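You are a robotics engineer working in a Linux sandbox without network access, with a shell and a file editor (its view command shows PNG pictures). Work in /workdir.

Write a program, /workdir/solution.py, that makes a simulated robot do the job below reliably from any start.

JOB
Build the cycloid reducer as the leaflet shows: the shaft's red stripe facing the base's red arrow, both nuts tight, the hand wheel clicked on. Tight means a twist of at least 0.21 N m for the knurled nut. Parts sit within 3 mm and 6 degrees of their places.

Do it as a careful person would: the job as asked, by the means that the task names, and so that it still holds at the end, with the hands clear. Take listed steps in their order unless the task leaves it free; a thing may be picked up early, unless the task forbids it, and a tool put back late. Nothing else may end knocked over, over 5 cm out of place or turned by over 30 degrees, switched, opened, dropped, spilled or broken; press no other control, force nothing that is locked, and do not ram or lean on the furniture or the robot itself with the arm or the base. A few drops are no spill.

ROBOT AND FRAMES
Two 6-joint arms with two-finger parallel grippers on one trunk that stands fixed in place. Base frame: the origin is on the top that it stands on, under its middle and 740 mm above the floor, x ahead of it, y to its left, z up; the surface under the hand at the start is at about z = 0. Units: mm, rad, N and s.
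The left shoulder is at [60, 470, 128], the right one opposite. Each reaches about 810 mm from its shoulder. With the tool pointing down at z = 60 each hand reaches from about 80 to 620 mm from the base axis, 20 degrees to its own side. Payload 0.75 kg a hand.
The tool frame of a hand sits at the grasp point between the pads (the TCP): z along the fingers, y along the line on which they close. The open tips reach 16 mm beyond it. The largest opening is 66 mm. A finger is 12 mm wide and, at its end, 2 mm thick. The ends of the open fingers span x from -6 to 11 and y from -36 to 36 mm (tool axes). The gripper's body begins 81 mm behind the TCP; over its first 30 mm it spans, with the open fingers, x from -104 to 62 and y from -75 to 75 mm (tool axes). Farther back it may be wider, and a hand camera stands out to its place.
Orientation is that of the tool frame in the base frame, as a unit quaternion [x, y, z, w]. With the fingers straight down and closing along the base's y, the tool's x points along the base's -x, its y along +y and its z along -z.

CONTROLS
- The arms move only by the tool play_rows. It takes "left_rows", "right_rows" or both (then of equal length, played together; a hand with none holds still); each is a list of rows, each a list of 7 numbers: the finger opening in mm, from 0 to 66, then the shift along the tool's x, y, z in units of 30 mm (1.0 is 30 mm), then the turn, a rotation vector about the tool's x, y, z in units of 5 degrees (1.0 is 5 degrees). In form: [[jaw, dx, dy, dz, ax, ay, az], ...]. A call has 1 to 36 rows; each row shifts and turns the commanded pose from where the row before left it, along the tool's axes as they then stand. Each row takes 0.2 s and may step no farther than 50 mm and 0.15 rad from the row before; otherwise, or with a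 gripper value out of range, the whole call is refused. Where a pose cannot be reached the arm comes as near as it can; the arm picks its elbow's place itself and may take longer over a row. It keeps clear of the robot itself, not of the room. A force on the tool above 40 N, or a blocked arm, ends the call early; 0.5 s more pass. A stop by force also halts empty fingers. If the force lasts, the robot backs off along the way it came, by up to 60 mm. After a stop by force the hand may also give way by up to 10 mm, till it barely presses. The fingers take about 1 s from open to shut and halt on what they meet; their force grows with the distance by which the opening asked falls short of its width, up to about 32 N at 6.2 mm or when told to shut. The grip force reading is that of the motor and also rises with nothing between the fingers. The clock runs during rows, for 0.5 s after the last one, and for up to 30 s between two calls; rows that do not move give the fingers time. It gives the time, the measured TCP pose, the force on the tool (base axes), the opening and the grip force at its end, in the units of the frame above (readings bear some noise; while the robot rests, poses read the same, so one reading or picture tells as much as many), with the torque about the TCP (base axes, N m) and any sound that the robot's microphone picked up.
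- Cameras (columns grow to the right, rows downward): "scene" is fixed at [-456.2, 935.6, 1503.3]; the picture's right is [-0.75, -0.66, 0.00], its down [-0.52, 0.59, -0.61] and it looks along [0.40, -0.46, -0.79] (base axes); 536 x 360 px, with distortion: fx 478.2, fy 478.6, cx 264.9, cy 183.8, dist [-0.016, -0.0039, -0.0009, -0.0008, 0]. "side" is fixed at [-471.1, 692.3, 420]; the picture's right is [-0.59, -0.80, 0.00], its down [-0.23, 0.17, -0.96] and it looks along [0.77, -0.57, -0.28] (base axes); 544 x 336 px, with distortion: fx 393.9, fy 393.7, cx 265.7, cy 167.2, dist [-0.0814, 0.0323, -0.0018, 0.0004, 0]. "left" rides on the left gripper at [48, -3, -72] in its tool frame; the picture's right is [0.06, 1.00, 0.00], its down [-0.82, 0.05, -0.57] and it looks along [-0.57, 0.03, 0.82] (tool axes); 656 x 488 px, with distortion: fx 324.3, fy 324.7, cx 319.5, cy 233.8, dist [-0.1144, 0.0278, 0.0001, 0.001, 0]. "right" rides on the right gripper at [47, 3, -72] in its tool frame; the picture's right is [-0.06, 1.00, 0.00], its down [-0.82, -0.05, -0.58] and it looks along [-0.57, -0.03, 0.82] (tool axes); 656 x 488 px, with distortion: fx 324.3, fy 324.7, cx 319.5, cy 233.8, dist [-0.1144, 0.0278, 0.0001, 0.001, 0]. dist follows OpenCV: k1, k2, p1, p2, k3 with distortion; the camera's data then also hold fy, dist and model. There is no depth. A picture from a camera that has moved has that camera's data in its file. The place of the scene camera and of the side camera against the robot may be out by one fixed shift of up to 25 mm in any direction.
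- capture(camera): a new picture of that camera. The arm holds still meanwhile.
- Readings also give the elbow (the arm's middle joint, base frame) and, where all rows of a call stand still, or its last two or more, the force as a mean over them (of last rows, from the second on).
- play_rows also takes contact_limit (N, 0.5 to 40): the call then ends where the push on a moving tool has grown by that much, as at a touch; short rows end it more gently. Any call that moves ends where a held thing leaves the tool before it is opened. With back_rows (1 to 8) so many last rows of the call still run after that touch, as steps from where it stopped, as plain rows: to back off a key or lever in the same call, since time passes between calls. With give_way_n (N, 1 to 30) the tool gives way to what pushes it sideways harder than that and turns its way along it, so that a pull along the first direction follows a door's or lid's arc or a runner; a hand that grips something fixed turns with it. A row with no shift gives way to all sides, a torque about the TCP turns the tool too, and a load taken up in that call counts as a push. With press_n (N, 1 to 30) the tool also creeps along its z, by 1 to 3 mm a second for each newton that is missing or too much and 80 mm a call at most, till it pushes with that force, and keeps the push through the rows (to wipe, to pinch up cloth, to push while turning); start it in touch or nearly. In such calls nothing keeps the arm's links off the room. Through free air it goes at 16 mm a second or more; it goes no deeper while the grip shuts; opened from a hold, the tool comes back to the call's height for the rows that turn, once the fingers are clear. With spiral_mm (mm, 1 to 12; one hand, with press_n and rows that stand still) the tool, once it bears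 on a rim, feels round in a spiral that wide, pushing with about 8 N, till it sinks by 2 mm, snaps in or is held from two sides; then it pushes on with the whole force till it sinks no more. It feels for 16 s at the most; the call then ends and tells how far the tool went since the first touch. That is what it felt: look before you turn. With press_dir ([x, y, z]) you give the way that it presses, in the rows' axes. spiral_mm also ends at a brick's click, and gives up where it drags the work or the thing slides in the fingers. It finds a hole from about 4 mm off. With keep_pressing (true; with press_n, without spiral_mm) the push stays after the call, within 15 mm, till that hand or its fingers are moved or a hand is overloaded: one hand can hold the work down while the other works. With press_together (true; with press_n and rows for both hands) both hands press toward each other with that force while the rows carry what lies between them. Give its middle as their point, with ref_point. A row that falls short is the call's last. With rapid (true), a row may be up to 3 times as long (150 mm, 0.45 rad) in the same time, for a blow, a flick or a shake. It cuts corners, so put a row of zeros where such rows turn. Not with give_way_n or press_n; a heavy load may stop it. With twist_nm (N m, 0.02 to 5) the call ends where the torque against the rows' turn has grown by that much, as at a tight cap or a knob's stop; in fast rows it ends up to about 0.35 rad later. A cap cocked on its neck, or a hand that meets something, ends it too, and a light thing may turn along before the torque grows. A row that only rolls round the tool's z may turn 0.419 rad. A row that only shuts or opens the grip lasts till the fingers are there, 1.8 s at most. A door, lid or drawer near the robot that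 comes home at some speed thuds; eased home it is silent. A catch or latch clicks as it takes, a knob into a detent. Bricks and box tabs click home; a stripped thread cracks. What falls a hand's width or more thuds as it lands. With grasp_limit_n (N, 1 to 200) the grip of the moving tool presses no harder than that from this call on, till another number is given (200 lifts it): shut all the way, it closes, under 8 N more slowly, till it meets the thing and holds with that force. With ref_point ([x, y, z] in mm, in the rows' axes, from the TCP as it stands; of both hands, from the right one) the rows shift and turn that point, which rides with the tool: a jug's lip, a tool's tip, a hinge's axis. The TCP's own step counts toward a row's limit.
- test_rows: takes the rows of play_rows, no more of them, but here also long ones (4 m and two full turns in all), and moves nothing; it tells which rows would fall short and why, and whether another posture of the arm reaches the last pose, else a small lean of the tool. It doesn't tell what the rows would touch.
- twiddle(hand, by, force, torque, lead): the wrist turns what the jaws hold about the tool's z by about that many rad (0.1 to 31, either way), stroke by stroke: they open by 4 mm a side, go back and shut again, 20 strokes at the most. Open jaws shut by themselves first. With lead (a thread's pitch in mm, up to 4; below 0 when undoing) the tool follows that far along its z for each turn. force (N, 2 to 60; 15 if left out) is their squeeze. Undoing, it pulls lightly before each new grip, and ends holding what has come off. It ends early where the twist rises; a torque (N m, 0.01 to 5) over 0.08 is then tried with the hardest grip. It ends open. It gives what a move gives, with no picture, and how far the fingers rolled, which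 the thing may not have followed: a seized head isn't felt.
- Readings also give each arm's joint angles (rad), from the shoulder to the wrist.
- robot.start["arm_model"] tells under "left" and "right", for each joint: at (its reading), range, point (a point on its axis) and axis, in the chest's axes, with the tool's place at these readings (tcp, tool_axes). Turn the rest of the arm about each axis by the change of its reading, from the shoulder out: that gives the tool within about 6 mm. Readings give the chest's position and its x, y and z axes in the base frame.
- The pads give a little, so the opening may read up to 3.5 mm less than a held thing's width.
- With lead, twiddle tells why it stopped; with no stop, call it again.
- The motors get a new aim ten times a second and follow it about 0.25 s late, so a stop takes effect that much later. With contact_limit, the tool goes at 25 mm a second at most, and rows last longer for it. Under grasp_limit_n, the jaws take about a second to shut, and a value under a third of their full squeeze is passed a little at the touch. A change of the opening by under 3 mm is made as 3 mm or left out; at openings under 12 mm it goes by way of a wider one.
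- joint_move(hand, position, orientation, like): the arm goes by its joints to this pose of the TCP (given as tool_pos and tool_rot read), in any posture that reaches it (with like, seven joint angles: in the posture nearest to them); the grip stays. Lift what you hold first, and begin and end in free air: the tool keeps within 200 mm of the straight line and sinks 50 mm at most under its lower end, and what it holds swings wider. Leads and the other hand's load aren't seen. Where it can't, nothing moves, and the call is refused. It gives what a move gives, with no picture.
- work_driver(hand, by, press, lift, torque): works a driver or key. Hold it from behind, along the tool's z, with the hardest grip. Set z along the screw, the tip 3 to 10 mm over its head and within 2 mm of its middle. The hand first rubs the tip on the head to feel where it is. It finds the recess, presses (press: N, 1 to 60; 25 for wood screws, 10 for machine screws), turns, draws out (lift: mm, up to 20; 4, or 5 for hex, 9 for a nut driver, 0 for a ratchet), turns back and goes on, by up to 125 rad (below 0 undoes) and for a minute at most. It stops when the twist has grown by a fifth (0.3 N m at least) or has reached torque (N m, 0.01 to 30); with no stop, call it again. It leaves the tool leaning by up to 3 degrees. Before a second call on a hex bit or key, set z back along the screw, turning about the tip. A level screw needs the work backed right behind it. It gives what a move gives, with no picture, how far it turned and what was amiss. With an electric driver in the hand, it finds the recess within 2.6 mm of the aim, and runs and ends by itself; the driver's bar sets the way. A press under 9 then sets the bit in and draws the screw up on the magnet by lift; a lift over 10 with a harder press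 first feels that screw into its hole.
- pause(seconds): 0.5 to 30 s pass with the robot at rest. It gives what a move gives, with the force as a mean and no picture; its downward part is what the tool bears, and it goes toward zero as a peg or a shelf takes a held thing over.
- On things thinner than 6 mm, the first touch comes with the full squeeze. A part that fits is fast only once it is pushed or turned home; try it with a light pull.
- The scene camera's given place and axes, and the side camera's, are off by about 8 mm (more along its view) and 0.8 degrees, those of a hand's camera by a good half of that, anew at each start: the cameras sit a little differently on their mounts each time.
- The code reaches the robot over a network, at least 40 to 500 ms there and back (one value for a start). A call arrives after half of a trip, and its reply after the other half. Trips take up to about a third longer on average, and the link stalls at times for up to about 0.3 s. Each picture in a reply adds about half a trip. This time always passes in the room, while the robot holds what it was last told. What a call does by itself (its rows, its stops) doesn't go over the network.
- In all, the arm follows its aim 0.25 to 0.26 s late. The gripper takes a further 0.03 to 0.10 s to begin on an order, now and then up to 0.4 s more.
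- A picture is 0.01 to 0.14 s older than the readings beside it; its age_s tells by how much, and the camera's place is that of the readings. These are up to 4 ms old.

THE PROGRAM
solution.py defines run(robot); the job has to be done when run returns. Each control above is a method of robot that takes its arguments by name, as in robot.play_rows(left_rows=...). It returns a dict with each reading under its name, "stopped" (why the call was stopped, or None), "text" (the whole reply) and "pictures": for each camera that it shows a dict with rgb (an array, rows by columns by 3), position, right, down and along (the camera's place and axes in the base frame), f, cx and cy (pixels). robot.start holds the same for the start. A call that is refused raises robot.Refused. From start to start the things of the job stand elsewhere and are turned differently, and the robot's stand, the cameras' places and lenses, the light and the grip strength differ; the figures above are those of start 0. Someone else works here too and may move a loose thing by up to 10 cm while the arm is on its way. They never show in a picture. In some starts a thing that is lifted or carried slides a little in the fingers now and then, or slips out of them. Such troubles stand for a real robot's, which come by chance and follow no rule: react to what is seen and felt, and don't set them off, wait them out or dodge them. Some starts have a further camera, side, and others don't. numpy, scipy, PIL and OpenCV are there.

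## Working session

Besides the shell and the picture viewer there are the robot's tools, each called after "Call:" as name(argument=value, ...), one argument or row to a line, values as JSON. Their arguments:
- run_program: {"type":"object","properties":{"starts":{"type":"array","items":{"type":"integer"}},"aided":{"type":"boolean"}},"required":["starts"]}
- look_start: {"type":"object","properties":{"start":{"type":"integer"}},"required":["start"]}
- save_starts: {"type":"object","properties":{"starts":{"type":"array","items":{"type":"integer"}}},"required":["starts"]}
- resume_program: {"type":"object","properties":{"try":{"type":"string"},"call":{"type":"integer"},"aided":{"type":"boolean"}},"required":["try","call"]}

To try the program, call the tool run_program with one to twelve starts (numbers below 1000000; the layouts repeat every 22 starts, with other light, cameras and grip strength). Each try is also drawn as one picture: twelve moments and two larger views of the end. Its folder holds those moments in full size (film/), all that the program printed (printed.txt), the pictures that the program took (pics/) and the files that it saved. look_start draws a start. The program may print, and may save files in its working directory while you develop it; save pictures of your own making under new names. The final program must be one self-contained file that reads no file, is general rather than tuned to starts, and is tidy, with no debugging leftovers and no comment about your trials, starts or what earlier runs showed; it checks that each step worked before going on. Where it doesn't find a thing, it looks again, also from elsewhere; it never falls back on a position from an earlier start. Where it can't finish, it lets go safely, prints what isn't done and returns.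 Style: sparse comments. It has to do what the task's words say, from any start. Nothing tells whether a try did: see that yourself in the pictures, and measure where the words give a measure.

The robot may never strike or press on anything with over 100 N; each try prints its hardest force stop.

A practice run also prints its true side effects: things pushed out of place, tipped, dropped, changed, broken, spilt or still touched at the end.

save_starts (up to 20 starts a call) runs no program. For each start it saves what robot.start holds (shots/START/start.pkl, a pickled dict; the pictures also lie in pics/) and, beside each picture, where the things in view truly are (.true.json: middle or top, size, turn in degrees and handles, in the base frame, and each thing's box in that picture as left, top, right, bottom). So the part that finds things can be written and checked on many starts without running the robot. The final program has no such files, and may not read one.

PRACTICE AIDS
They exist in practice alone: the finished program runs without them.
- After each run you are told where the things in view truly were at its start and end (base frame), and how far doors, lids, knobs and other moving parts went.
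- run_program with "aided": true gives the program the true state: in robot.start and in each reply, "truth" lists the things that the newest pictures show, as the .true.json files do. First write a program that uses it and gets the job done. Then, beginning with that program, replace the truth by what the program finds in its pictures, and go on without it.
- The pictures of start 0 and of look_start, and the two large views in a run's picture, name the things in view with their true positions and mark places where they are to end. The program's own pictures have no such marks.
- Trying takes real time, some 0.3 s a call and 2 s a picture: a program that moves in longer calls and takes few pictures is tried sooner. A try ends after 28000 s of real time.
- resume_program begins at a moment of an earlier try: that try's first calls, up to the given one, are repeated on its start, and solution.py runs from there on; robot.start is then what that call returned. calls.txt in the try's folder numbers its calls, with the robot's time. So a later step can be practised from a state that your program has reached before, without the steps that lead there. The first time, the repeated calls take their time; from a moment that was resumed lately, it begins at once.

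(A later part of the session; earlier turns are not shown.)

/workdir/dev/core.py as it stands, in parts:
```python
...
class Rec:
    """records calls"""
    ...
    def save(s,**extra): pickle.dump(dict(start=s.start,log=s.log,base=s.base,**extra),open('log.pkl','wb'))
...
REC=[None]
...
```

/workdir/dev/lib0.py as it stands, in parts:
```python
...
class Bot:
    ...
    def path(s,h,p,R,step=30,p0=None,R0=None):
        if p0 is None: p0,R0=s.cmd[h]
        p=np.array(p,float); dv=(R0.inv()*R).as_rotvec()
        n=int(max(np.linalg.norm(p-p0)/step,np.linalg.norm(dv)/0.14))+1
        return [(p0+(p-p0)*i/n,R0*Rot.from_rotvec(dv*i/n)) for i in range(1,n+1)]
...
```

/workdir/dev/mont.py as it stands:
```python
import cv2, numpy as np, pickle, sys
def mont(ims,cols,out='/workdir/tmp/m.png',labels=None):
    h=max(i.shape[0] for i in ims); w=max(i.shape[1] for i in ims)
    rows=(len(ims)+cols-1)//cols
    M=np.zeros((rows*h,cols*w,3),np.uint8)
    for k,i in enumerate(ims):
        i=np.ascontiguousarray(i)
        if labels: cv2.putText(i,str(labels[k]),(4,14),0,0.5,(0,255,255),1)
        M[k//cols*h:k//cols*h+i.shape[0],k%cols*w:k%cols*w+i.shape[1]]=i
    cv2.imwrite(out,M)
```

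```bash
cd /workdir; cat src/70_hold.py src/80_job.py; cat dev/core.py
```

```text
# ---------------------------------------------------------------- a part in the hand

HOVER = 5.5
TIGHT = 0.32


class Hold:
    """A part between the fingers. `held` is its pose in the tool's frame, `base` the base's as this hand last saw it."""

    def __init__(self, cell, arm, kind, held):
        self.cell, self.arm, self.kind, self.held = cell, arm, kind, held
        self.base, self.seated, self.width = cell.base, None, arm.gap

    @property
    def pose(self):
        return self.arm.pose @ self.held

    @property
    def load(self):
        return apply(self.held, np.vstack([ring(r, z0, (x, y), 12)[:, :3] for x, y, r, z0, z1 in self.kind.shape.solids]))

    def gone(self):
        return self.arm.gap < self.width - 5

    def best_turn(self, goal, rise, symmetry):
        """Of the equal turns of a goal, the one that suits the arm best, and its cost."""
        turns = 2 * math.pi / symmetry * np.arange(symmetry) if symmetry else YAWS
        hull, obstacles = hand_points(self.kind.width + 6), self.cell.obstacles()
        poses = [goal @ frame(R=rz(a)) @ inv(self.held) for a in turns]
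        costs = [pose_cost(self.arm, T, hull, obstacles, rise) + 2 * (self.kind is NUT) * self.arm.joints(T)[5] for T in poses]
        return turns[np.argmin(costs)], min(costs)

    def sight_part(self, view):
        """Finds the part in the fingers, also where it has slid or swung."""
        kind, axis = self.kind, self.held[:3, 2]
        across = np.cross((0, 1, 0), axis) / norm(np.cross((0, 1, 0), axis))
        pads = frame(apply(self.held, (0, 0, kind.grip + 4)), np.c_[across, np.cross(axis, across), axis])
        shape = Posed(kind.shape, inv(pads) @ self.held)
        spin = {SHAFT: 5, DISC: 4, BAR: 0.8}.get(kind, 0)
        fit = view.search(shape, view.tool @ pads, (1.5, 0.6, 1.5, 0.8, 3, spin), nearby(1.5)[:5], 0.75, (8, 5, 3, 2, 2))
        if fit.score < 0.65:
            slides = sorted(itertools.product(range(-8, 21, 4), range(-18, 19, 6)), key=lambda s: abs(s[0]) + abs(s[1]))
            slid = view.search(shape, view.tool @ pads, (4, 0.6, 10, 0.8, 12, spin),
                               [(0, 0, z, 0, swing, 0) for z, swing in slides], 0.8, (8, 5, 3, 2, 2))
            fit = slid if slid.score > fit.score + 0.12 else fit
        note("  held", fit.x, round(fit.score, 2), fit.count)
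        if fit.score > 0.35:
            self.held = inv(view.tool) @ fit.pose @ shape.T
        view.hide(kind.shape.solids, view.tool @ self.held)

    def sight(self):
        """From one picture: the part's pose in the fingers and the base's. False if the base isn't there."""
        if self.gone():
            raise Trouble(f"the {self.kind.name} slipped out of the fingers")
        view = self.cell.look(self.arm)
        self.sight_part(view)
        fit = view.search(self.cell.shape, self.base, (3, 3, 1, 0.5, 0.5, 1), nearby(4), 0.55, (8, 5, 3, 2, 2))
        note("  base", fit.x, round(fit.score, 2), fit.count)
        if fit.score > 0.35:
            self.base = fit.pose
        note("  foot", self.foot(), self.arm.reply[self.arm.name + "_force"])
        return fit.score > 0.35

    def tool(self, z, aside=(0, 0), turn=0.0):
        """The tool's pose that has the part's foot at this height over its seat."""
        at = frame((*(self.seated[:2, 3] + aside), z), self.seated[:3, :3] @ rz(turn))
        return self.base @ at @ inv(self.held)

    def foot(self):
        return (inv(self.base) @ self.pose)[:3, 3] - (*self.seated[:2, 3], 0)

    def hover(self, gate, aside=(0, 0), within=0.55):
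        """Comes to rest a little above a gate, right over it."""
        arm, point, goal = self.arm, self.held[:3, 3], self.tool(gate, aside)
        arm.glide(arm.true_pose(arm.swung(arm.joints(goal), point, apply(goal, point)[2] + HOVER)), 6)
        arm.settle(goal, point, within, HOVER, 3, 0.3 if self.kind in (DISC, BAR) else 1, 5)

    def line_up(self, seat):
        """Brings the part to just over its first gate."""
        arm, cell = self.arm, self.cell
        for _ in range(3):
            self.base, rise = cell.base, seat.top + 8 - seat.z
            turn, cost = self.best_turn(self.base @ seat.pose, rise, self.kind.symmetry)
            if cost >= NEVER and self.kind is SHAFT:
                turn, cost = self.best_turn(self.base @ seat.pose, rise, 0)
            if cost >= NEVER:
                raise Trouble(f"the {self.kind.name} can't be put in as it is held")
            self.seated = seat.pose @ frame(R=rz(turn))
            on_axis = -seat.pose[:2, 3] * (seat.top > seat.gates[0])
            cell.travel(arm, self.tool(seat.top + 14, on_axis), load=self.load)
            if self.sight():
                break
            cell.find_base_again(arm, self.load)
        else:
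            raise Trouble("the base can't be seen from over its seat")
        if norm(untwist(inv(cell.base) @ self.base)[[0, 1, 5]]) > 3:
            cell.base = levelled(self.base)
        if seat.top > seat.gates[0]:
            self.hover(seat.top, on_axis, 1.5)
            arm.glide(self.tool(seat.gates[0] + 9, on_axis))
            self.sight()
        note("  lined up", self.foot(), "cost", round(cost, 1))

    def lower(self, gate, floor):
        """Takes the part down through a gate, till the picture shows it past."""
        for attempt in range(6):
            self.hover(gate)
            self.arm.dip(self.held[:3, 3], self.base[2, 3] + max(gate - 7, floor - 3))
            self.sight()
            if self.foot()[2] > gate - 3.2 and attempt % 2 == 0:
                note("  BLOCKED at", gate)
                self.arm.press(8, spiral_mm=4)
                note("  spiral", self.arm.reply["text"][-300:])
                self.sight()
            if self.foot()[2] < gate - 3.2:
                return
            note("  STILL BLOCKED at", gate)
            self.arm.glide(shifted(self.arm.pose, z=HOVER))
            self.sight()
        raise Trouble(f"the {self.kind.name} won't go in")

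    def release(self, by=7):
        above_tips = apply(self.pose, (0, 0, self.kind.height))[2] - apply(self.arm.pose, (0, 0, 16))[2]
        self.arm.release(min(OPEN, self.kind.width + by), above_tips + 12)

    def put_in(self, seat):
        for push in (2.5, 6):
            if self.foot()[2] > seat.z + 1.2:
                self.arm.glide(self.tool(seat.z - push), 4)
                self.sight()
        if self.foot()[2] > seat.z + 3:
            note("  HIGH")
            self.arm.press(8, spiral_mm=2)
            self.sight()
        if self.foot()[2] > seat.z + 3.5:
            raise Trouble(f"the {self.kind.name} sticks above its seat")
        self.release()
        return True

    def roll_range(self):
        """The ends of the last joint's free travel from where it stands."""
        arm, hull, rolls = self.arm, hand_points(36), np.arange(-2.75, 2.76, 0.25)
        here = abs(rolls - arm.q[5]).argmin()
        free = [clearance(apply(arm.true_pose(np.r_[arm.q[:5], a]), hull), self.cell.fixed) > 4 or a == rolls[here] for a in rolls]
        stretches = ndimage.label(free)[0]
        return rolls[stretches == stretches[here]][[0, -1]]

    def regrip(self, roll, height):
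        """Opens round the nut and rolls back, the fingertips at this height."""
        arm, nut = self.arm, frame(self.pose[:3, 3], self.base[:3, :3])
        arm.grip(36)
        arm.roll(roll, 0.4, 36)
        tips = frame((*nut[:2, 3], self.base[2, 3] + height), downward(heading(arm.pose) + math.pi))
        arm.settle(tips @ frame((0, 0, -16)), within=1.5, height=2.5, yaw=5, tries=2)
        self.held = inv(arm.pose) @ nut
        self.held[1, 3] = 0

    def tighten(self, end):
        """Turns on by small steps till the twist is reached or the fingers slip; gives the twist that was read."""
        arm, torques = self.arm, [0]
        while torques[-1] < TIGHT and len(torques) < 16 and arm.q[5] < end:
            arm.roll((arm.q if arm.lost else arm.aim)[5] + 0.03, 0.1, 0)
            torques.append(arm.torque)
        note("  tighten", torques)
        return max(torques)

    def screw_on(self, seat):
        arm, heights = self.arm, [self.foot()[2]]
        first, last = self.roll_range()
        arm.glide(self.tool(heights[0] - 2))
        while len(heights) < 5 or heights[-5] - heights[-1] > 0.25 * (last - first):
            ran = arm.roll(last - 0.25, 0.12 if heights[-1] < seat.z + 2.7 else 0.4, 0, twist_nm=0.3)
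            note("  stroke", ran, arm.q[5], arm.torque, arm.reply.get("heard"))
            binds = not ran or arm.torque > 0.15
            self.sight()
            heights.append(self.foot()[2])
            if binds and heights[-1] < seat.z + 3.5 and self.tighten(last + 0.1) > 0.25:
                arm.grip(36)
                self.release(8)
                return True
            self.regrip(first, seat.z + 7)
            if heights[-1] > seat.z + 6 and heights[-2] - heights[-1] < 0.4:
                arm.grip(0)
                arm.glide(shifted(arm.pose, z=-3))
        arm.grip(0)
        if heights[-1] > seat.z + 7:
            raise Trouble("the nut's thread does not catch")
        self.release(8)
        return False

    def click_on(self, seat):
        """Presses the wheel down in the fingers; if that makes no snap, presses on its top with the fingertips."""
        arm, snaps = self.arm, self.arm.snaps
        arm.glide(self.tool(self.foot()[2]))
        for force in (10, 20, 30):
            if arm.snaps == snaps and self.tool(seat.z)[2, 3] - arm.pose[2, 3] < 5:
                arm.press(force, 6)
                note("  press", force, arm.reply[arm.name + "_force"], arm.reply.get("heard"), self.foot())
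        self.sight()
        self.release()
        if arm.snaps > snaps:
            return True
        top = frame(apply(self.base, (0, 0, seat.z + WHEEL.height)), arm.pose[:3, :3]) @ frame((0, 0, -16))
        for rows in (0, 5, 8):
            arm.glide(shifted(top, z=8), jaw=0)
            arm.settle(top, above=8, height=4)
            arm.press(30, 10)
            if rows and arm.snaps == snaps:
                arm.shove(rows)
            note("  push", rows, arm.reply[arm.name + "_force"], arm.reply.get("heard"), arm.pose[:3, 3] - top[:3, 3])
            arm.glide(shifted(arm.pose, z=15))
            if arm.snaps > snaps:
                return True
        return False

    def install(self, seat):
        """Fits the part and lets go; False if it is in place but could not be made fast."""
        self.line_up(seat)
        for gate in seat.gates:
            self.lower(gate, seat.z)
        return {NUT: self.screw_on, WHEEL: self.click_on}.get(self.kind, self.put_in)(seat)

# ---------------------------------------------------------------- the job

class Job(Cell):
    def __init__(self, robot):
        super().__init__(robot)
        self.steps, self.hold, self.last_seen = seats(), None, {}
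        self.mishaps = (Trouble, robot.Refused, np.linalg.LinAlgError)

    def close_on(self, arm, goal, kind, over):
        above = shifted(goal, z=over + 6)
        arm.glide(above, 12, min(OPEN, kind.width + 14))
        arm.settle(above, within=2.5, height=5, tries=2)
        if not arm.glide(goal):
            raise Trouble(f"the fingers were stopped on their way to the {kind.name}")
        arm.settle(goal)
        arm.grip(0)
        note("  miss", untwist(inv(goal) @ arm.pose), "gap", arm.gap, "force", arm.reply[arm.name + "_grip_force"])
        if not kind.width - 5 < arm.gap < kind.width + 2:
            arm.release(min(OPEN, kind.width + 14), over + 10)
            raise Trouble(f"the {kind.name} was missed")

    def look_closely(self, part, move):
        """Updates a part's pose from just over its grasp."""
        arm, kind = move.arm, part.kind
        goal = shifted(grasp_pose(kind, part.pose[:3, 3], move.yaw, move.tilt), z=kind.height - kind.grip + 30)
        out_of_sight = (kind.height + 30) * math.sin(move.tilt) + min(kind.radius, 46) - 32
        further = shifted(goal, *polar(-max(0, out_of_sight), move.yaw))
        if pose_cost(arm, further, hand_points(OPEN), self.obstacles(), 0) < 20:
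            goal = further
        self.travel(arm, goal, OPEN)
        view = self.look(arm)
        spots = [spot for spot in spot_parts(view, [kind], part.at) if norm(spot.at - part.at) < 22]
        if not spots:
            self.loose.remove(part)
            self.last_seen[kind] = part.at
            raise Trouble(f"the {kind.name} is not where it was")
        spread = (3, 3, 1.2, 0, 0, 5 if kind.symmetry else 0)
        fit = view.fit(kind.shape, max(spots, key=lambda s: s.merit).pose, spread, (3, 2, 2))
        note("pick", kind.name, arm.name, np.degrees([move.yaw, move.tilt]), "off", fit.pose[:3, 3] - part.pose[:3, 3], "score", fit.score, max(s.merit for s in spots))
        part.pose = fit.pose

    def pick(self, part, move):
        """Takes a part; False if it stands so differently that the move has to be planned anew."""
        arm, kind, planned, checked = move.arm, part.kind, part.pose, part.checked
        self.look_closely(part, move)
        part.checked = True
        turned = wrap(heading(part.pose) - heading(planned), 2 * math.pi / kind.symmetry) if kind.symmetry else 0
        if not checked and (norm(part.at - planned[:2, 3]) > 8 or abs(turned) > 0.3):
            note("REPLAN")
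            return False
        part.tried.append((arm, move.yaw, move.tilt))
        self.close_on(arm, grasp_pose(kind, part.pose[:3, 3], move.yaw + turned * (kind is BAR), move.tilt), kind, kind.height - kind.grip)
        held = inv(arm.pose) @ part.pose
        held[1, 3] = 0
        self.loose.remove(part)
        if kind is BAR and part.pose[2, 3] > 6:
            self.loose.append(Part(REST, levelled(part.pose)))
        self.hold = Hold(self, arm, kind, held)
        return True

    def set_down(self, goal=None):
        """Stands the held part on the table: at the goal, or else on a free place near the hand."""
        hold, arm = self.hold, self.hold.arm
        if goal is None:
            places, room = self.free_places(Part(hold.kind, levelled(hold.pose)))
            far = norm(places - arm.shoulder[:2], axis=1)
            merit = np.minimum(room, 45) - 0.05 * norm(places - arm.pose[:2, 3], axis=1) - np.maximum(abs(far - 400) - 130, 0)
            goal = frame((*places[merit.argmax()], 0), rz(heading(hold.pose)))
        goal = goal @ frame(R=rz(hold.best_turn(goal, 20, 2 * (hold.kind is BAR))[0]))
        self.travel(arm, shifted(goal @ inv(hold.held), z=14), load=hold.load)
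        if hold.gone():
            raise Trouble(f"the {hold.kind.name} slipped out of the fingers")
        hold.sight_part(self.look(arm))
        arm.glide(shifted(goal @ inv(hold.held), z=1), 3)
        arm.press(2, 5)
        note("  set down", hold.pose[:3, 3] - goal[:3, 3], arm.reply[arm.name + "_force"])
        self.loose.append(Part(hold.kind, levelled(hold.pose)))
        hold.release(12)
        self.hold = None

    def shaft_error(self, arm):
< truncated lines 305-328 >
...   raise Trouble("the shaft's pointer can't be seen")

    def true_shaft(self, within):
        """Turns the shaft by its end till the stripe faces the arrow."""
        for _ in range(6):
            arm, error, foot = self.view_shaft()
            if abs(error) < math.radians(within):
                return
            foot, hull, obstacles = foot + (0, 0, 13), hand_points(26), self.obstacles()

            def cost(yaw, tilt, turn):
                return 20 * abs(tilt) + 30 * abs(turn + error) + max(
                    pose_cost(arm, grasp_pose(SHAFT, foot, yaw + t * turn, tilt), hull, obstacles, 25) for t in (0, 0.25, 0.5, 0.75, 1))

            yaw, tilt, turn = min(itertools.product(YAWS, TILTS[:5], {-error, np.clip(-error, -1, 1)}), key=lambda c: cost(*c))
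            if cost(yaw, tilt, turn) >= NEVER:
                raise Trouble("the shaft's end is out of reach")
            self.travel(arm, shifted(grasp_pose(SHAFT, foot, yaw, tilt), z=35), OPEN)
            again = self.shaft_error(arm)[1]
            foot = foot if again is None else again + (0, 0, 13)
            self.close_on(arm, grasp_pose(SHAFT, foot, yaw, tilt), SHAFT, 13)
            about = frame(-foot) @ arm.pose
            poses = [frame(foot, rz(a)) @ about for a in np.linspace(0, turn, 3 + int(abs(turn) / 0.1))[1:]]
            arm.follow(poses)
            arm.settle(poses[-1], within=3, height=3, yaw=0.7, tries=2)
            arm.release(24, 25)
        raise Trouble("the shaft's stripe does not stay at the arrow")

    def choose(self, free):
        """The next part, its seat and the move; with a place on the table if it must be set down on its way."""
        planner = Planner(self)
        parts = [part for part in self.loose if part.kind is free[0].kind]
        moves = [[planner.to_seat(part, seat) for seat in free] for part in parts]
        costs = np.array([[min(move.cost, RELAY) for move in row] for row in moves])
        i, j = min(zip(*linear_sum_assignment(costs)), key=lambda pair: costs[pair])
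        part, seat, move = parts[i], free[j], moves[i][j]
        if move.cost > RELAY:
            cost, detour, goal = planner.relay(part, seat)
            note("relay", cost, move.cost, goal is not None and goal[:2, 3])
            if cost + 10 < move.cost:
                return part, seat, detour, goal
        if move.cost >= NEVER:
            raise Trouble(f"there is no way to bring the {part.kind.name} to its place")
        return part, seat, move, None

    def step(self, free):
        """Brings one part to one of the free seats, or at least nearer to it."""
        kind = free[0].kind
        if kind in self.last_seen:
            at = self.last_seen.pop(kind)
            self.search([kind], [at, at, *(at + polar(140, a) for a in (0, 2.1, 4.2))])
        if self.lacking(kind) == len(free):
            self.search([kind], EVERYWHERE)
        if self.lacking(kind) == len(free):
            raise Trouble(f"no {kind.name} was found")
        if kind is WHEEL:
            self.true_shaft(2.5)
        elif kind is ROLLER and len(free) == kind.count or kind is DISC:
            self.true_shaft(4)
        part, seat, move, stop = self.choose(free)
        if not self.pick(part, move):
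            return
        if stop is not None:
            return self.set_down(stop)
        if not self.hold.install(seat):
            print(f"The {kind.name} is in its place but could not be made fast.")
        self.hold = None
        self.built.append(seat)
        self.shape = self.shape.plus(kind.shape, seat.pose)

    def free_hands(self):
        """After a mishap: what is still held goes back on the table."""
        hold = self.hold
        if hold is None:
            return
        if not hold.gone():
            if hold.seated is not None and norm(hold.foot()[:2]) < 15:
                hold.arm.glide(shifted(hold.arm.pose, z=max(0, SHAFT_TOP + 8 - hold.foot()[2])))
            return self.set_down()
        self.last_seen[hold.kind], self.hold = hold.pose[:2, 3], None
        hold.arm.glide(shifted(hold.arm.pose, z=20))

    def open_seats(self):
        """The seats that the current step of the leaflet still has to fill."""
        return next(filter(None, ([seat for seat in step if seat not in self.built] for step in self.steps)), [])

    def assemble(self):
        mishaps, done = [], 0
        while self.open_seats():
            try:
                self.free_hands()
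                self.step(self.open_seats())
                mishaps.append(None)
            except self.mishaps as trouble:
                note("TROUBLE", trouble)
                mishaps.append(str(trouble))
                if mishaps.count(str(trouble)) > 3:
                    raise
            if len(self.built) > done:
                mishaps, done = [], len(self.built)
            elif len(mishaps) > 12:
                raise Trouble(f"the {self.open_seats()[0].kind.name} could not be brought to its place")
            dump_job(self)

    def withdraw(self):
        """Sets down what is held and takes both hands clear."""
        for action in (self.free_hands, *(lambda arm=arm: self.park(arm) for arm in self.arms)):
            for _ in range(3):
                try:
                    action()
                    break
                except self.mishaps as trouble:
                    print(f"While withdrawing: {trouble}.")


def run(robot):
    job = Job(robot)
    try:
        job.survey()
        dump_job(job)
        job.assemble()
    except job.mishaps as trouble:
        left = [step[0].kind.name for step in job.steps if any(seat not in job.built for seat in step)]
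        print(f"Not finished: {trouble}. Not fitted: {', '.join(left)}.")
    job.withdraw()
import glob,pickle,sys,time,re
for _f in sorted(glob.glob('/workdir/src/*.py')): exec(compile(open(_f).read(),_f,'exec'))
np.set_printoptions(precision=2,suppress=True,linewidth=200)
sys.path.insert(0,'/workdir/dev')
from mont import mont
class Rec:
    """records calls"""
    def __init__(s,robot): s.robot=robot; s.start=robot.start; s.Refused=robot.Refused; s.log=[]; s.tag=''
    def __getattr__(s,name):
        def call(**kw):
            r=getattr(s.robot,name)(**kw)
            s.log.append(dict(name=name,kw=kw,r=r,tag=s.tag,wall=time.time())); return r
        return call
    def save(s,**extra): pickle.dump(dict(start=s.start,log=s.log,base=s.base,**extra),open('log.pkl','wb'))
class Still:
    """offline stand-in"""
    class Refused(Exception): pass
    def __init__(s,start): s.start=start
    def capture(s,camera): return s.start
def draw(view,shape,T,k=2,box=None,im=None,col=(0,255,0)):
    if im is None: im=cv2.resize((255*(view.rgb[:,:,::-1]/255.)**0.7).astype(np.uint8),None,fx=k,fy=k,interpolation=cv2.INTER_CUBIC)
    E=shape.edges((inv(T)@view.camera)[:3,3]); uv=view.pixels(apply(T,E[:,:3])); ok=view.shows(uv)
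    for p in uv[ok]: cv2.circle(im,tuple(np.round(((p+.5)*k-.5)*8).astype(int)),7,col,-1,cv2.LINE_AA,3)
    if box is not None:
        h,w=view.hidden.shape; c=np.clip(uv[ok].mean(0) if ok.any() else uv.mean(0),box/2,[w-box/2,h-box/2]); x0,y0=((c-box/2)*k).astype(int)
        im=im[y0:y0+int(box*k),x0:x0+int(box*k)]
    return im
def replay(path):
    """arms and views of a recorded run"""
    d=pickle.load(open(path+'/log.pkl','rb')); A={h:Arm(Still(d['start']),h) for h in('left','right')}; V=[]
    for l in d['log']:
        if l['name']=='capture':
            h=l['kw']['camera']; v=View(A[h],l['r']['pictures'][h]); v.tag=l['tag']; V.append(v)
        elif 'left_tool_pos' in l['r']:
            for a in A.values(): a.read(l['r'])
    return d,A,V
REC=[None]
def note(*a):
    r=REC[0]; t=' '.join(str(round(x,2)) if isinstance(x,float) else str(x) for x in a)
    if r is None: print(t); return
    t=' | '.join(l for l in t.split('\n') if not re.match(r'(left|right)_(tool|joint|elbow|grip|finger)|chest',l))
    r.tag=t; open('notes.txt','a').write(f'[{len(r.log)+r.base}] {t}\n')
class _P(pickle.Pickler):
    def persistent_id(s,o):
        if isinstance(o,Rec): return 'robot'
        if isinstance(o,Kind): return 'k:'+o.name
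        if isinstance(o,Lens): return 'l:'+o.hand
def dump_job(job,name=None):
    for a in job.arms:
        a.lens.hand=a.name
        if not hasattr(job,'_l'): pickle.dump(a.lens.__dict__,open(f'lens_{a.name}.pkl','wb'))
    job._l=1; r=job.robot; n=len(r.log)+r.base
    _P(open(f'job{n}.pkl','wb')).dump(job); note('== state',n)
def load_job(folder,n,robot):
    class U(pickle.Unpickler):
        def persistent_load(s,i):
            if i=='robot': return robot
            if i[0]=='k': return [k for k in KINDS if k.name==i[2:]][0]
            l=Lens.__new__(Lens); l.__dict__=pickle.load(open(f'{folder}/lens_{i[2:]}.pkl','rb')); return l
    job=U(open(f'{folder}/job{n}.pkl','rb')).load(); del job._l
    if robot is not None: robot.base=n
    return job
Rec.base=0
def rectify(view,T,z,half=25,k=8):
    """picture laid on the plane z of frame T; x right, y up"""
    g=(np.arange(2*half*k)+.5)/k-half
    X=np.dstack([*np.meshgrid(g,-g),np.full((len(g),)*2,z)]).reshape(-1,3)
    uv=view.pixels(apply(T,X)).reshape(len(g),len(g),2).astype(np.float32)
    im=cv2.remap((255*(view.rgb[:,:,::-1]/255.)**0.7).astype(np.uint8),uv,None,cv2.INTER_CUBIC)
    for t in range(-half,half+1,5):
        for s in range(-half,half+1,5): cv2.circle(im,(int((t+half)*k),int((s+half)*k)),2 if t==0 or s==0 else 1,(0,255,255),-1)
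    return im
def refine(make,p0,items,spread=(2,2,2,2,2,4),rounds=5,reach=3,sig=1.5):
    """items: (view,pose[,spread]); jointly fits shape numbers and poses"""
    p=np.array(p0,float); poses=[i[1] for i in items]; P0=list(poses); xs=[np.zeros(6) for i in items]
    sp=[np.array(i[2] if len(i)>2 else spread,float)+1e-4 for i in items]
    for r in range(rounds):
        rows=[];rhs=[];n=len(p); sc=[]
        for k,(view,*_) in enumerate(items):
            T=inv(view.camera)@P0[k]@twist(xs[k]); eye=inv(T)[:3,3]
            def alle(pp):
                s=make(pp); return s,np.vstack([s.fixed,*(flanks(so,eye) for so in s.turned)])
            s,E=alle(p); vis=unhidden(E[:,:3],eye,s.solids)
            X=apply(T,E[:,:3]); vis&=view.shows(view.lens.project(X))&(X[:,2]>20)
            f=view.match(E[vis],T,reach)
            if f is None: continue
            X,uv,out,w=f
            res=lambda XX,TT:((view.lens.project(apply(TT,XX))-uv)*out).sum(1)
            r0=res(X,T); J=np.zeros((len(X),n+6*len(items)))
            for i in range(n):
                E2=alle(p+0.01*np.eye(n)[i])[1]
                if len(E2)==len(E): J[:,i]=(res(E2[vis,:3],T)-r0)/0.01
            for i in range(6): J[:,n+6*k+i]=(res(X,inv(view.camera)@P0[k]@twist(xs[k]+0.01*np.eye(6)[i]))-r0)/0.01
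            W=np.sqrt(w/(1+(r0/max(0.7,2*0.7**r))**2)**2); rows.append(J*W[:,None]); rhs.append(-r0*W); sc.append(((w>.3)&(abs(r0)<.8)).mean())
        pr=np.r_[np.full(n,sig),*sp]; cur=np.r_[p-p0,*xs]
        A=np.vstack(rows+[np.diag(1/pr)]); d=np.linalg.lstsq(A,np.concatenate(rhs+[-cur/pr]),rcond=None)[0]
        p+=d[:n]
        for k in range(len(items)): xs[k]=xs[k]+d[n+6*k:n+6*k+6]
    sd=np.sqrt(np.diag(np.linalg.inv(A.T@A)))[:n]
    return p,sd,[P@twist(x) for P,x in zip(P0,xs)],xs,np.array(sc)
def views_of(folder,n):
    """views of a run, with the calibration of job state n"""
    job=load_job(folder,n,None); d=pickle.load(open(folder+'/log.pkl','rb')); A={a.name:a for a in job.arms}; V={}
    base=d.get('base',0)
    for i,l in enumerate(d['log']):
        if l['name']=='capture':
            h=l['kw']['camera']; v=View(A[h],l['r']['pictures'][h]).hide_fingers(); V[i+1+base]=v
        elif 'left_tool_pos' in l['r']:
            for a in A.values(): a.read(l['r'])
    return job,V,d
_LOGS={}
def log_of(folder):
    if folder not in _LOGS: _LOGS.clear(); _LOGS[folder]=pickle.load(open(folder+'/log.pkl','rb'))
    return _LOGS[folder]
def crop(folder,n,box=(228,120,200,200),k=1.6,gamma=0.6):
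    d=log_of(folder); l=d['log'][n-1-d.get('base',0)]; im=list(l['r']['pictures'].values())[0]['rgb'][:,:,::-1]; x,y,w,h=box
    im=cv2.resize((255*(im[y:y+h,x:x+w]/255.)**gamma).astype(np.uint8),None,fx=k,fy=k,interpolation=cv2.INTER_CUBIC)
    cv2.putText(im,f'{folder[-2:]}:{n}',(4,14),0,0.5,(0,255,255),1); return im
def view_at(folder,n):
    """job as it stood before call n, and that call's view"""
    d=log_of(folder); b=d.get('base',0)
    m=max(k for k in (int(re.search(r'job(\d+)',f)[1]) for f in glob.glob(folder+'/job*.pkl')) if k<n or k==32)
    job=load_job(folder,m,None)
    for l in d['log'][:n-b][::-1]:
        if 'left_tool_pos' in l['r']:
            for a in job.arms: a.read(l['r'])
            break
    l=d['log'][n-1-b]; h=l['kw']['camera']; arm=[a for a in job.arms if a.name==h][0]
    v=View(arm,l['r']['pictures'][h]).hide_fingers(); v.truth=l['r'].get('truth',[]); return job,v
def joints_of(folder):
    """per play_rows call: number, hand, commanded joint path, measured joints, reply"""
    d=log_of(folder); A={h:Arm(Still(d['start']),h) for h in('left','right')}; cmd={}; out=[]
    for i,l in enumerate(d['log']):
        r=l['r']
        if l['name']=='joint_move':
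            h=l['kw']['hand']; cmd[h]=frame(l['kw']['position'],Rotation.from_quat(l['kw']['orientation']).as_matrix()); A[h].read(r)
        elif l['name']=='play_rows':
            h='left' if 'left_rows' in l['kw'] else 'right'; a=A[h]; P=[]; q0=a.q.copy(); a.read(r)
            if h not in cmd: continue
            for row in l['kw'][h+'_rows']:
                cmd[h]=cmd[h]@twist(np.r_[np.array(row[1:4])*30,np.array(row[4:])*5]); P.append(a.ik(cmd[h]))
            out.append(dict(n=i+1+d.get('base',0),h=h,P=np.array(P),q0=q0,q=a.q.copy(),r=r,tag=l['tag'],arm=a))
            if r['stopped'] or 'out of reach' in r['text']: del cmd[h]
        elif l['name']=='twiddle': cmd.pop(l['kw']['hand'],None)
    return out
NAMES={'ball bearing':BEARING,'cam shaft':SHAFT,'brass roller':ROLLER,'cam bush':BUSH,'lobed disc':DISC,'spacer tube':TUBE,'bridge bar':BAR,'flanged guide':GUIDE}
def truth_of(s):
    import json
    T=max((json.load(open(f))['things'] for f in glob.glob(f'/workdir/shots/{s%22}/pics/*.true.json')),key=len); seen={}
    for f in glob.glob(f'/workdir/shots/{s%22}/pics/*.true.json'):
        for t in json.load(open(f))['things']: seen[t['name'],*t['centre']]=t
    return [(NAMES.get(t['name'],t['name']),frame((*t['centre'][:2],t['foot_top_z'][0]),rz(math.radians(t['yaw'])))) for t in seen.values()]
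def survey_of(s):
    d=pickle.load(open(f'/workdir/tmp/surv/{s}.pkl','rb'))
    chk=Arm.check_mount; Arm.check_mount=lambda *a:None; job=Job(Still(d['start'])); Arm.check_mount=chk; job.base=d['base']; A={a.name:a for a in job.arms}; V=[]
    for a in job.arms: a.errors,a.mount=d['cal'][a.name]
    for h,rgb,q,gap in d['views']:
        A[h].q,A[h].gap=q,gap; V.append(View(A[h],dict(rgb=rgb)).hide_fingers())
    return job,V
Arm.snaps=0; Cell.looks=0; Part.checked=False
```

```bash
cd /workdir; sed -n 76,110p src/80_job.py; cat tmp/d1.txt | grep -v "could not be made fast"; cat dev/sub.py; cat solution.py
```

```text
        arm.press(2, 5)
        note("  set down", hold.pose[:3, 3] - goal[:3, 3], arm.reply[arm.name + "_force"])
        self.loose.append(Part(hold.kind, levelled(hold.pose)))
        hold.release(12)
        self.hold = None

    def shaft_error(self, arm):
        """From a picture: the angle by which the stripe is off the arrow, and where the shaft's foot is."""
        view = self.look(arm)
        base = view.search(self.shape, self.base, (3, 3, 2, 1, 1, 1), nearby(4), 0.55, (8, 5, 3, 2, 2))
        seat = base.pose @ self.steps[1][0].pose
        fit = view.search(SHAFT_END, seat, (1.5, 1.5, 1, 0, 0, 30), nearby(1.5), 0.8, (8, 5, 3, 2, 2))
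        if fit.score < 0.8:
            fits = [view.fit(SHAFT_END, fit.pose @ frame(R=rz(a)), (1.5, 1.5, 1, 0, 0, 20), (5, 3, 2, 2)) for a in YAWS]
            fit = max(fits, key=lambda f: f.score)
        error = wrap(heading(fit.pose) - heading(seat))
        note("  shaft", math.degrees(error), fit.x, round(fit.score, 2), fit.count, "base", round(base.score, 2))
        if base.score < 0.35 or fit.score < 0.6 or fit.count < 30:
            return None, None
        return error, fit.pose[:3, 3]

    def view_shaft(self):
        arm = self.nearer_arm(self.base[:2, 3])
        for roll in (0, 1.5, -1.5):
            yaw = azimuth(self.base[:2, 3] - arm.shoulder[:2]) + roll
            self.travel(arm, frame((*self.base[:2, 3], SHAFT_TOP + 42), downward(yaw)), OPEN)
            error, foot = self.shaft_error(arm)
            if error is not None:
                return arm, error, foot
            self.find_base_again(arm)
        raise Trouble("the shaft's pointer can't be seen")

    def true_shaft(self, within):
        """Turns the shaft by its end till the stripe faces the arrow."""
        for _ in range(6):
0 ok calls 432 pics 105 sim 840 cpu 36 relays 1 tilted 3 []
1 ok calls 481 pics 114 sim 927 cpu 23 relays 5 tilted 3 []
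2 ok calls 416 pics 105 sim 815 cpu 26 relays 1 tilted 1 []
3 ok calls 419 pics 103 sim 812 cpu 30 relays 0 tilted 6 []
4 ok calls 448 pics 109 sim 837 cpu 23 relays 2 tilted 5 []
5 ok calls 419 pics 103 sim 817 cpu 22 relays 0 tilted 5 []
6 ok calls 422 pics 107 sim 802 cpu 18 relays 2 tilted 5 []
def sub(p,*pairs):
    p=p if p.startswith('/') else '/workdir/src/'+p; s=open(p).read()
    for a,b in pairs:
        assert s.count(a)==1,(p,a,s.count(a))
        s=s.replace(a,b)
    open(p,'w').write(s)
def src(p): return open('/workdir/src/'+p).read()
def span(p,a,b=None):
    s=src(p); i=s.index(a); return s[i:s.index(b,i)] if b else s[i:]
import os; os.environ['OMP_NUM_THREADS']=os.environ['OPENBLAS_NUM_THREADS']='1'
import sys; sys.path.insert(0,'/workdir/dev')
from core import *
def run(robot):
    robot=REC[0]=Rec(robot); SPOIL[:]=[3,3,-3]
    try:
        job=Job(robot); job.survey(); dump_job(job)
        job.steps=[s if s[0].kind not in (ROLLER,BUSH,DISC) else [] for s in job.steps]
        job.assemble()
        for arm in job.arms: job.park(arm)
    except Trouble as t: print('TROUBLE',t)
    finally: robot.save()
```

```bash
cd /workdir; cat > tmp/driver.py <<'E'
import os; os.environ['OMP_NUM_THREADS']=os.environ['OPENBLAS_NUM_THREADS']='1'
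import sys; sys.path.insert(0,'/workdir/dev')
import core
def run(robot):
    r=core.REC[0]=core.Rec(robot)
    try: core.run(r)
    finally: r.save()
E
cp tmp/driver.py solution.py; df -h /workdir | tail -1; du -sh runs; sleep 400; grep -v "could not be made fast" tmp/d1.txt
```

```text
/dev/vda        252G  4.2G   77G   6% /
2.2G	runs
0 ok calls 432 pics 105 sim 840 cpu 36 relays 1 tilted 3 []
1 ok calls 481 pics 114 sim 927 cpu 23 relays 5 tilted 3 []
2 ok calls 416 pics 105 sim 815 cpu 26 relays 1 tilted 1 []
3 ok calls 419 pics 103 sim 812 cpu 30 relays 0 tilted 6 []
4 ok calls 448 pics 109 sim 837 cpu 23 relays 2 tilted 5 []
5 ok calls 419 pics 103 sim 817 cpu 22 relays 0 tilted 5 []
6 ok calls 422 pics 107 sim 802 cpu 18 relays 2 tilted 5 []
7 ok calls 414 pics 105 sim 790 cpu 25 relays 1 tilted 7 []
8 ok calls 429 pics 105 sim 826 cpu 29 relays 1 tilted 1 []
     236 hit -3.5 [-35. 125. 313.]   miss [-0.   -0.01 -0.    0.   -0.   -0.  ] gap 17.1 force 
9 ok calls 445 pics 107 sim 865 cpu 33 relays 2 tilted 5 []
10 ok calls 431 pics 105 sim 828 cpu 28 relays 1 tilted 6 []
     79 hit -4.4 [325. 112. 102.]   foot [ 0.   -0.01 29.51] [0, 0, 0]
11 ok calls 403 pics 103 sim 780 cpu 31 relays 0 tilted 8 []
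12 ok calls 418 pics 105 sim 836 cpu 36 relays 1 tilted 1 []
13 ok calls 418 pics 103 sim 797 cpu 30 relays 0 tilted 5 []
14 ok calls 417 pics 103 sim 786 cpu 30 relays 0 tilted 6 []
15 ok calls 413 pics 105 sim 801 cpu 22 relays 1 tilted 4 []
16 ok calls 402 pics 103 sim 779 cpu 22 relays 0 tilted 2 []
17 ok calls 443 pics 107 sim 866 cpu 25 relays 2 tilted 9 []
18 ok calls 416 pics 105 sim 850 cpu 22 relays 1 tilted 6 []
19 ok calls 415 pics 105 sim 814 cpu 20 relays 1 tilted 1 []
20 ok calls 431 pics 105 sim 815 cpu 18 relays 1 tilted 7 []
21 ok calls 410 pics 103 sim 766 cpu 18 relays 0 tilted 8 []
```

```bash
cd /workdir; cat dev/dry.py; grep -B3 -A3 "hit" tmp/d1.txt
```

```text
"""offline dry run: exact kinematics, stubbed vision"""
import sys,json,os
exec(open('/workdir/dev/core.py').read())
NAMES={'ball bearing':BEARING,'cam shaft':SHAFT,'brass roller':ROLLER,'cam bush':BUSH,'lobed disc':DISC,'spacer tube':TUBE,'bridge bar':BAR,'flanged guide':GUIDE}
class Fake:
    class Refused(Exception): pass
    def __init__(s,start):
        s.start=start; s.t=0; s.n=0; s.pics=0; s.width=0; s.bad=[]; s.nut={}; s.tq=0
    def attach(s,arms):
        s.A={a.name:a for a in arms}; s.q={a.name:a.q.copy() for a in arms}; s.cmd={a.name:a.fk(a.q) for a in arms}; s.gap={a.name:66. for a in arms}
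    def reply(s,text=''):
        s.n+=1; r=dict(stopped=None,text=text)
        for h,a in s.A.items():
            T=a.fk(s.q[h]); r.update({h+'_tool_pos':T[:3,3].tolist(),h+'_tool_rot':Rotation.from_matrix(T[:3,:3]).as_quat().tolist(),h+'_finger_gap':s.gap[h],h+'_force':[0,0,0],h+'_grip_force':20,h+'_wrist_torque':[0,0,s.tq]})
        return r
    def to(s,h,T):
        a=s.A[h]; aim=a.ik(T); lag=a.lag(aim)-a.drag
        if norm(a.fk(aim)[:3,3]-T[:3,3])>2 or abs(aim[5])>3.05 or abs(aim[5]-s.q[h][5])>1 or aim[4]>2.199 or abs(aim[3])>3.05 or aim[2]>3.1: s.bad.append((s.n,h,aim.round(2))); return False
        s.cmd[h]=T; s.q[h]=np.clip(s.q[h],aim+lag[0],aim+lag[1]); return True
    def play_rows(s,left_rows=None,right_rows=None,**kw):
        h='left' if left_rows else 'right'; rows=left_rows or right_rows; assert 0<len(rows)<=36; s.t+=0.75
        for r in rows:
            assert 0<=r[0]<=66 and norm(r[1:4])*30<=50 and np.radians(norm(r[4:])*5)<=(0.15 if any(r[1:6]) else 0.419),r
            s.t+=0.2; s.gap[h]=max(r[0],s.width-0.9) if r[0]==0 else r[0]
            H=JOB[0].hold
            if H and H.kind is NUT and H.seated is not None and r[0]==0 and not any(r[1:6]) and r[6]>0 and H.foot()[2]<83:
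                s.nut[H]=s.nut.get(H,80)-r[6]*5/360*1.25
                if s.nut[H]<72:
                    s.nut[H]=72; s.tq=0.33
                    if 'twist_nm' in kw: x=s.reply(); x['stopped']='twist'; s.cmd[h]=s.A[h].fk(s.q[h]); return x
            elif r[0]>0: s.tq=0
            if not s.to(h,s.cmd[h]@twist(np.r_[np.array(r[1:4])*30,np.array(r[4:])*5])): return s.reply('out of reach')
            X=apply(s.A[h].fk(s.q[h]),hand_points(s.gap[h])); c=clearance(X,JOB[0].obstacles())
            if c<-2.5 and JOB[0].base is not None and JOB[0].loose: s.bad.append((s.n,'hit',round(c,1),s.cmd[h][:3,3].round(),TAG[0]))
        r=s.reply(); r['heard']='snap' if kw.get('press_n')==30 and (JOB[0].hold.arm.jaw==0) and (np.random.rand()<.5) else None; return r
    def joint_move(s,hand,position,orientation): s.t+=1; s.to(hand,frame(position,Rotation.from_quat(orientation).as_matrix())); return s.reply()
    def twiddle(s,hand,**kw): s.t+=30; s.gap[hand]=36; r=s.reply('tight'); r['stopped']='tight'; return r
    def pause(s,seconds): s.t+=seconds; return s.reply()
    def capture(s,camera):
        s.n+=1; s.pics+=1; a=s.A[camera]; T=a.fk(s.q[camera])@a.listed_mount; p=dict(s.start['pictures'][camera]); p.update(position=T[:3,3],right=T[:3,0],down=T[:3,1],along=T[:3,2]); return dict(pictures={camera:p})
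JOB=[None]; TAG=['']; LOG=[]
def note(*a): TAG[0]=' '.join(map(str,a)); LOG.append(TAG[0])
def dump_job(j): pass
def _init(self,arm,picture): self.arm=arm; self.gap=arm.gap; self.q=arm.q; self.lens=arm.lens
View.__init__=_init; View.hide_fingers=lambda s:s; View.hide=lambda s,*a:None; Arm.check_mount=lambda s,v:None
View.fit=lambda s,shape,guess,*a,**k:Fit(guess,np.zeros(6),0.9,100,np.eye(6)); 
def _search(s,shape,guess,*a,**k):
    if shape is SHAFT_END and ERR: return Fit(guess@frame(R=rz(ERR.pop())),np.zeros(6),0.9,100)
    return Fit(guess,np.zeros(6),0.9,100,np.eye(6))
View.search=_search; ERR=[]
def spot_parts(view,kinds,near=None): return [Part(p.kind,p.pose,1) for p in JOB[0].loose if p.kind in kinds and (near is None or norm(p.at-near)<9)]
_sp=Hold.sight_part
def sight_part(s,view):
    _sp(s,view); z=s.cell.robot.nut.get(s)
    if z: s.held=inv(s.arm.pose)@shifted(s.pose,z=z-s.foot()[2])
Hold.sight_part=sight_part
_close=Job.close_on
def close_on(self,arm,goal,kind,*a,**k): self.robot.width=kind.width; return _close(self,arm,goal,kind,*a,**k)
Job.close_on=close_on
def layout(n):
    if os.path.exists(f'/workdir/tmp/surv/layout{n}.p'): return pickle.load(open(f'/workdir/tmp/surv/layout{n}.p','rb'))
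    T=max((json.load(open(f))['things'] for f in glob.glob(f'/workdir/shots/{n}/pics/*.true.json')),key=len); parts=[]
    for t in T:
        P=frame((*t['centre'][:2],t['foot_top_z'][0]),rz(math.radians(t['yaw'])))
        if t['name']=='reducer base': base=P@frame((0,6,0))
        elif t['name'] in NAMES: parts.append((NAMES[t['name']].name,P))
    return base,parts,np.zeros((0,4))
def dry(n):
    start=pickle.load(open(f'/workdir/shots/{n}/start.pkl','rb')); r=Fake(start); job=JOB[0]=Job(r); r.attach(job.arms); LOG.clear(); ERR[:]=[0.2,0,0,0.2,0,0.2]
    job.base,parts,leaf=layout(n); K={k.name:k for k in KINDS}; job.loose=[Part(K[k],P) for k,P in parts]; job.fixed=np.vstack([job.fixed,leaf])
    for k in KINDS[:-1]:
        while job.lacking(k):
            places,room=job.free_places(Part(k,frame())); job.loose.append(Part(k,frame((*places[(np.minimum(room,50)+np.random.rand(len(room))).argmax()],0))))
    t=time.time()
    try: job.assemble(); job.withdraw(); res='ok'
    except Trouble as e: res=f'FAIL {e}'
    bad={}
    for b in r.bad: bad.setdefault(b[0],b)
    print(n,res,f'calls {r.n} pics {r.pics} sim {r.t:.0f} cpu {time.time()-t:.0f}','relays',sum(l.startswith('  set down') for l in LOG),'tilted',sum(l.startswith('pick') and not re.search(r' -?0\.\] off',l) for l in LOG),[l[:70] for l in LOG if l.startswith('TROUBLE')],flush=True)
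    for b in list(bad.values())[:5]: print('    ',*[str(x)[:60] for x in b])
if __name__=='__main__':
    for n in sys.argv[1:]: np.random.seed(0); dry(int(n))
    if len(sys.argv)==2: open('/workdir/tmp/dry.txt','w').write('\n'.join(LOG))
7 ok calls 414 pics 105 sim 790 cpu 25 relays 1 tilted 7 []
The wheel is in its place but could not be made fast.
8 ok calls 429 pics 105 sim 826 cpu 29 relays 1 tilted 1 []
     236 hit -3.5 [-35. 125. 313.]   miss [-0.   -0.01 -0.    0.   -0.   -0.  ] gap 17.1 force 
The wheel is in its place but could not be made fast.
9 ok calls 445 pics 107 sim 865 cpu 33 relays 2 tilted 5 []
The wheel is in its place but could not be made fast.
10 ok calls 431 pics 105 sim 828 cpu 28 relays 1 tilted 6 []
     79 hit -4.4 [325. 112. 102.]   foot [ 0.   -0.01 29.51] [0, 0, 0]
11 ok calls 403 pics 103 sim 780 cpu 31 relays 0 tilted 8 []
12 ok calls 418 pics 105 sim 836 cpu 36 relays 1 tilted 1 []
The wheel is in its place but could not be made fast.
```

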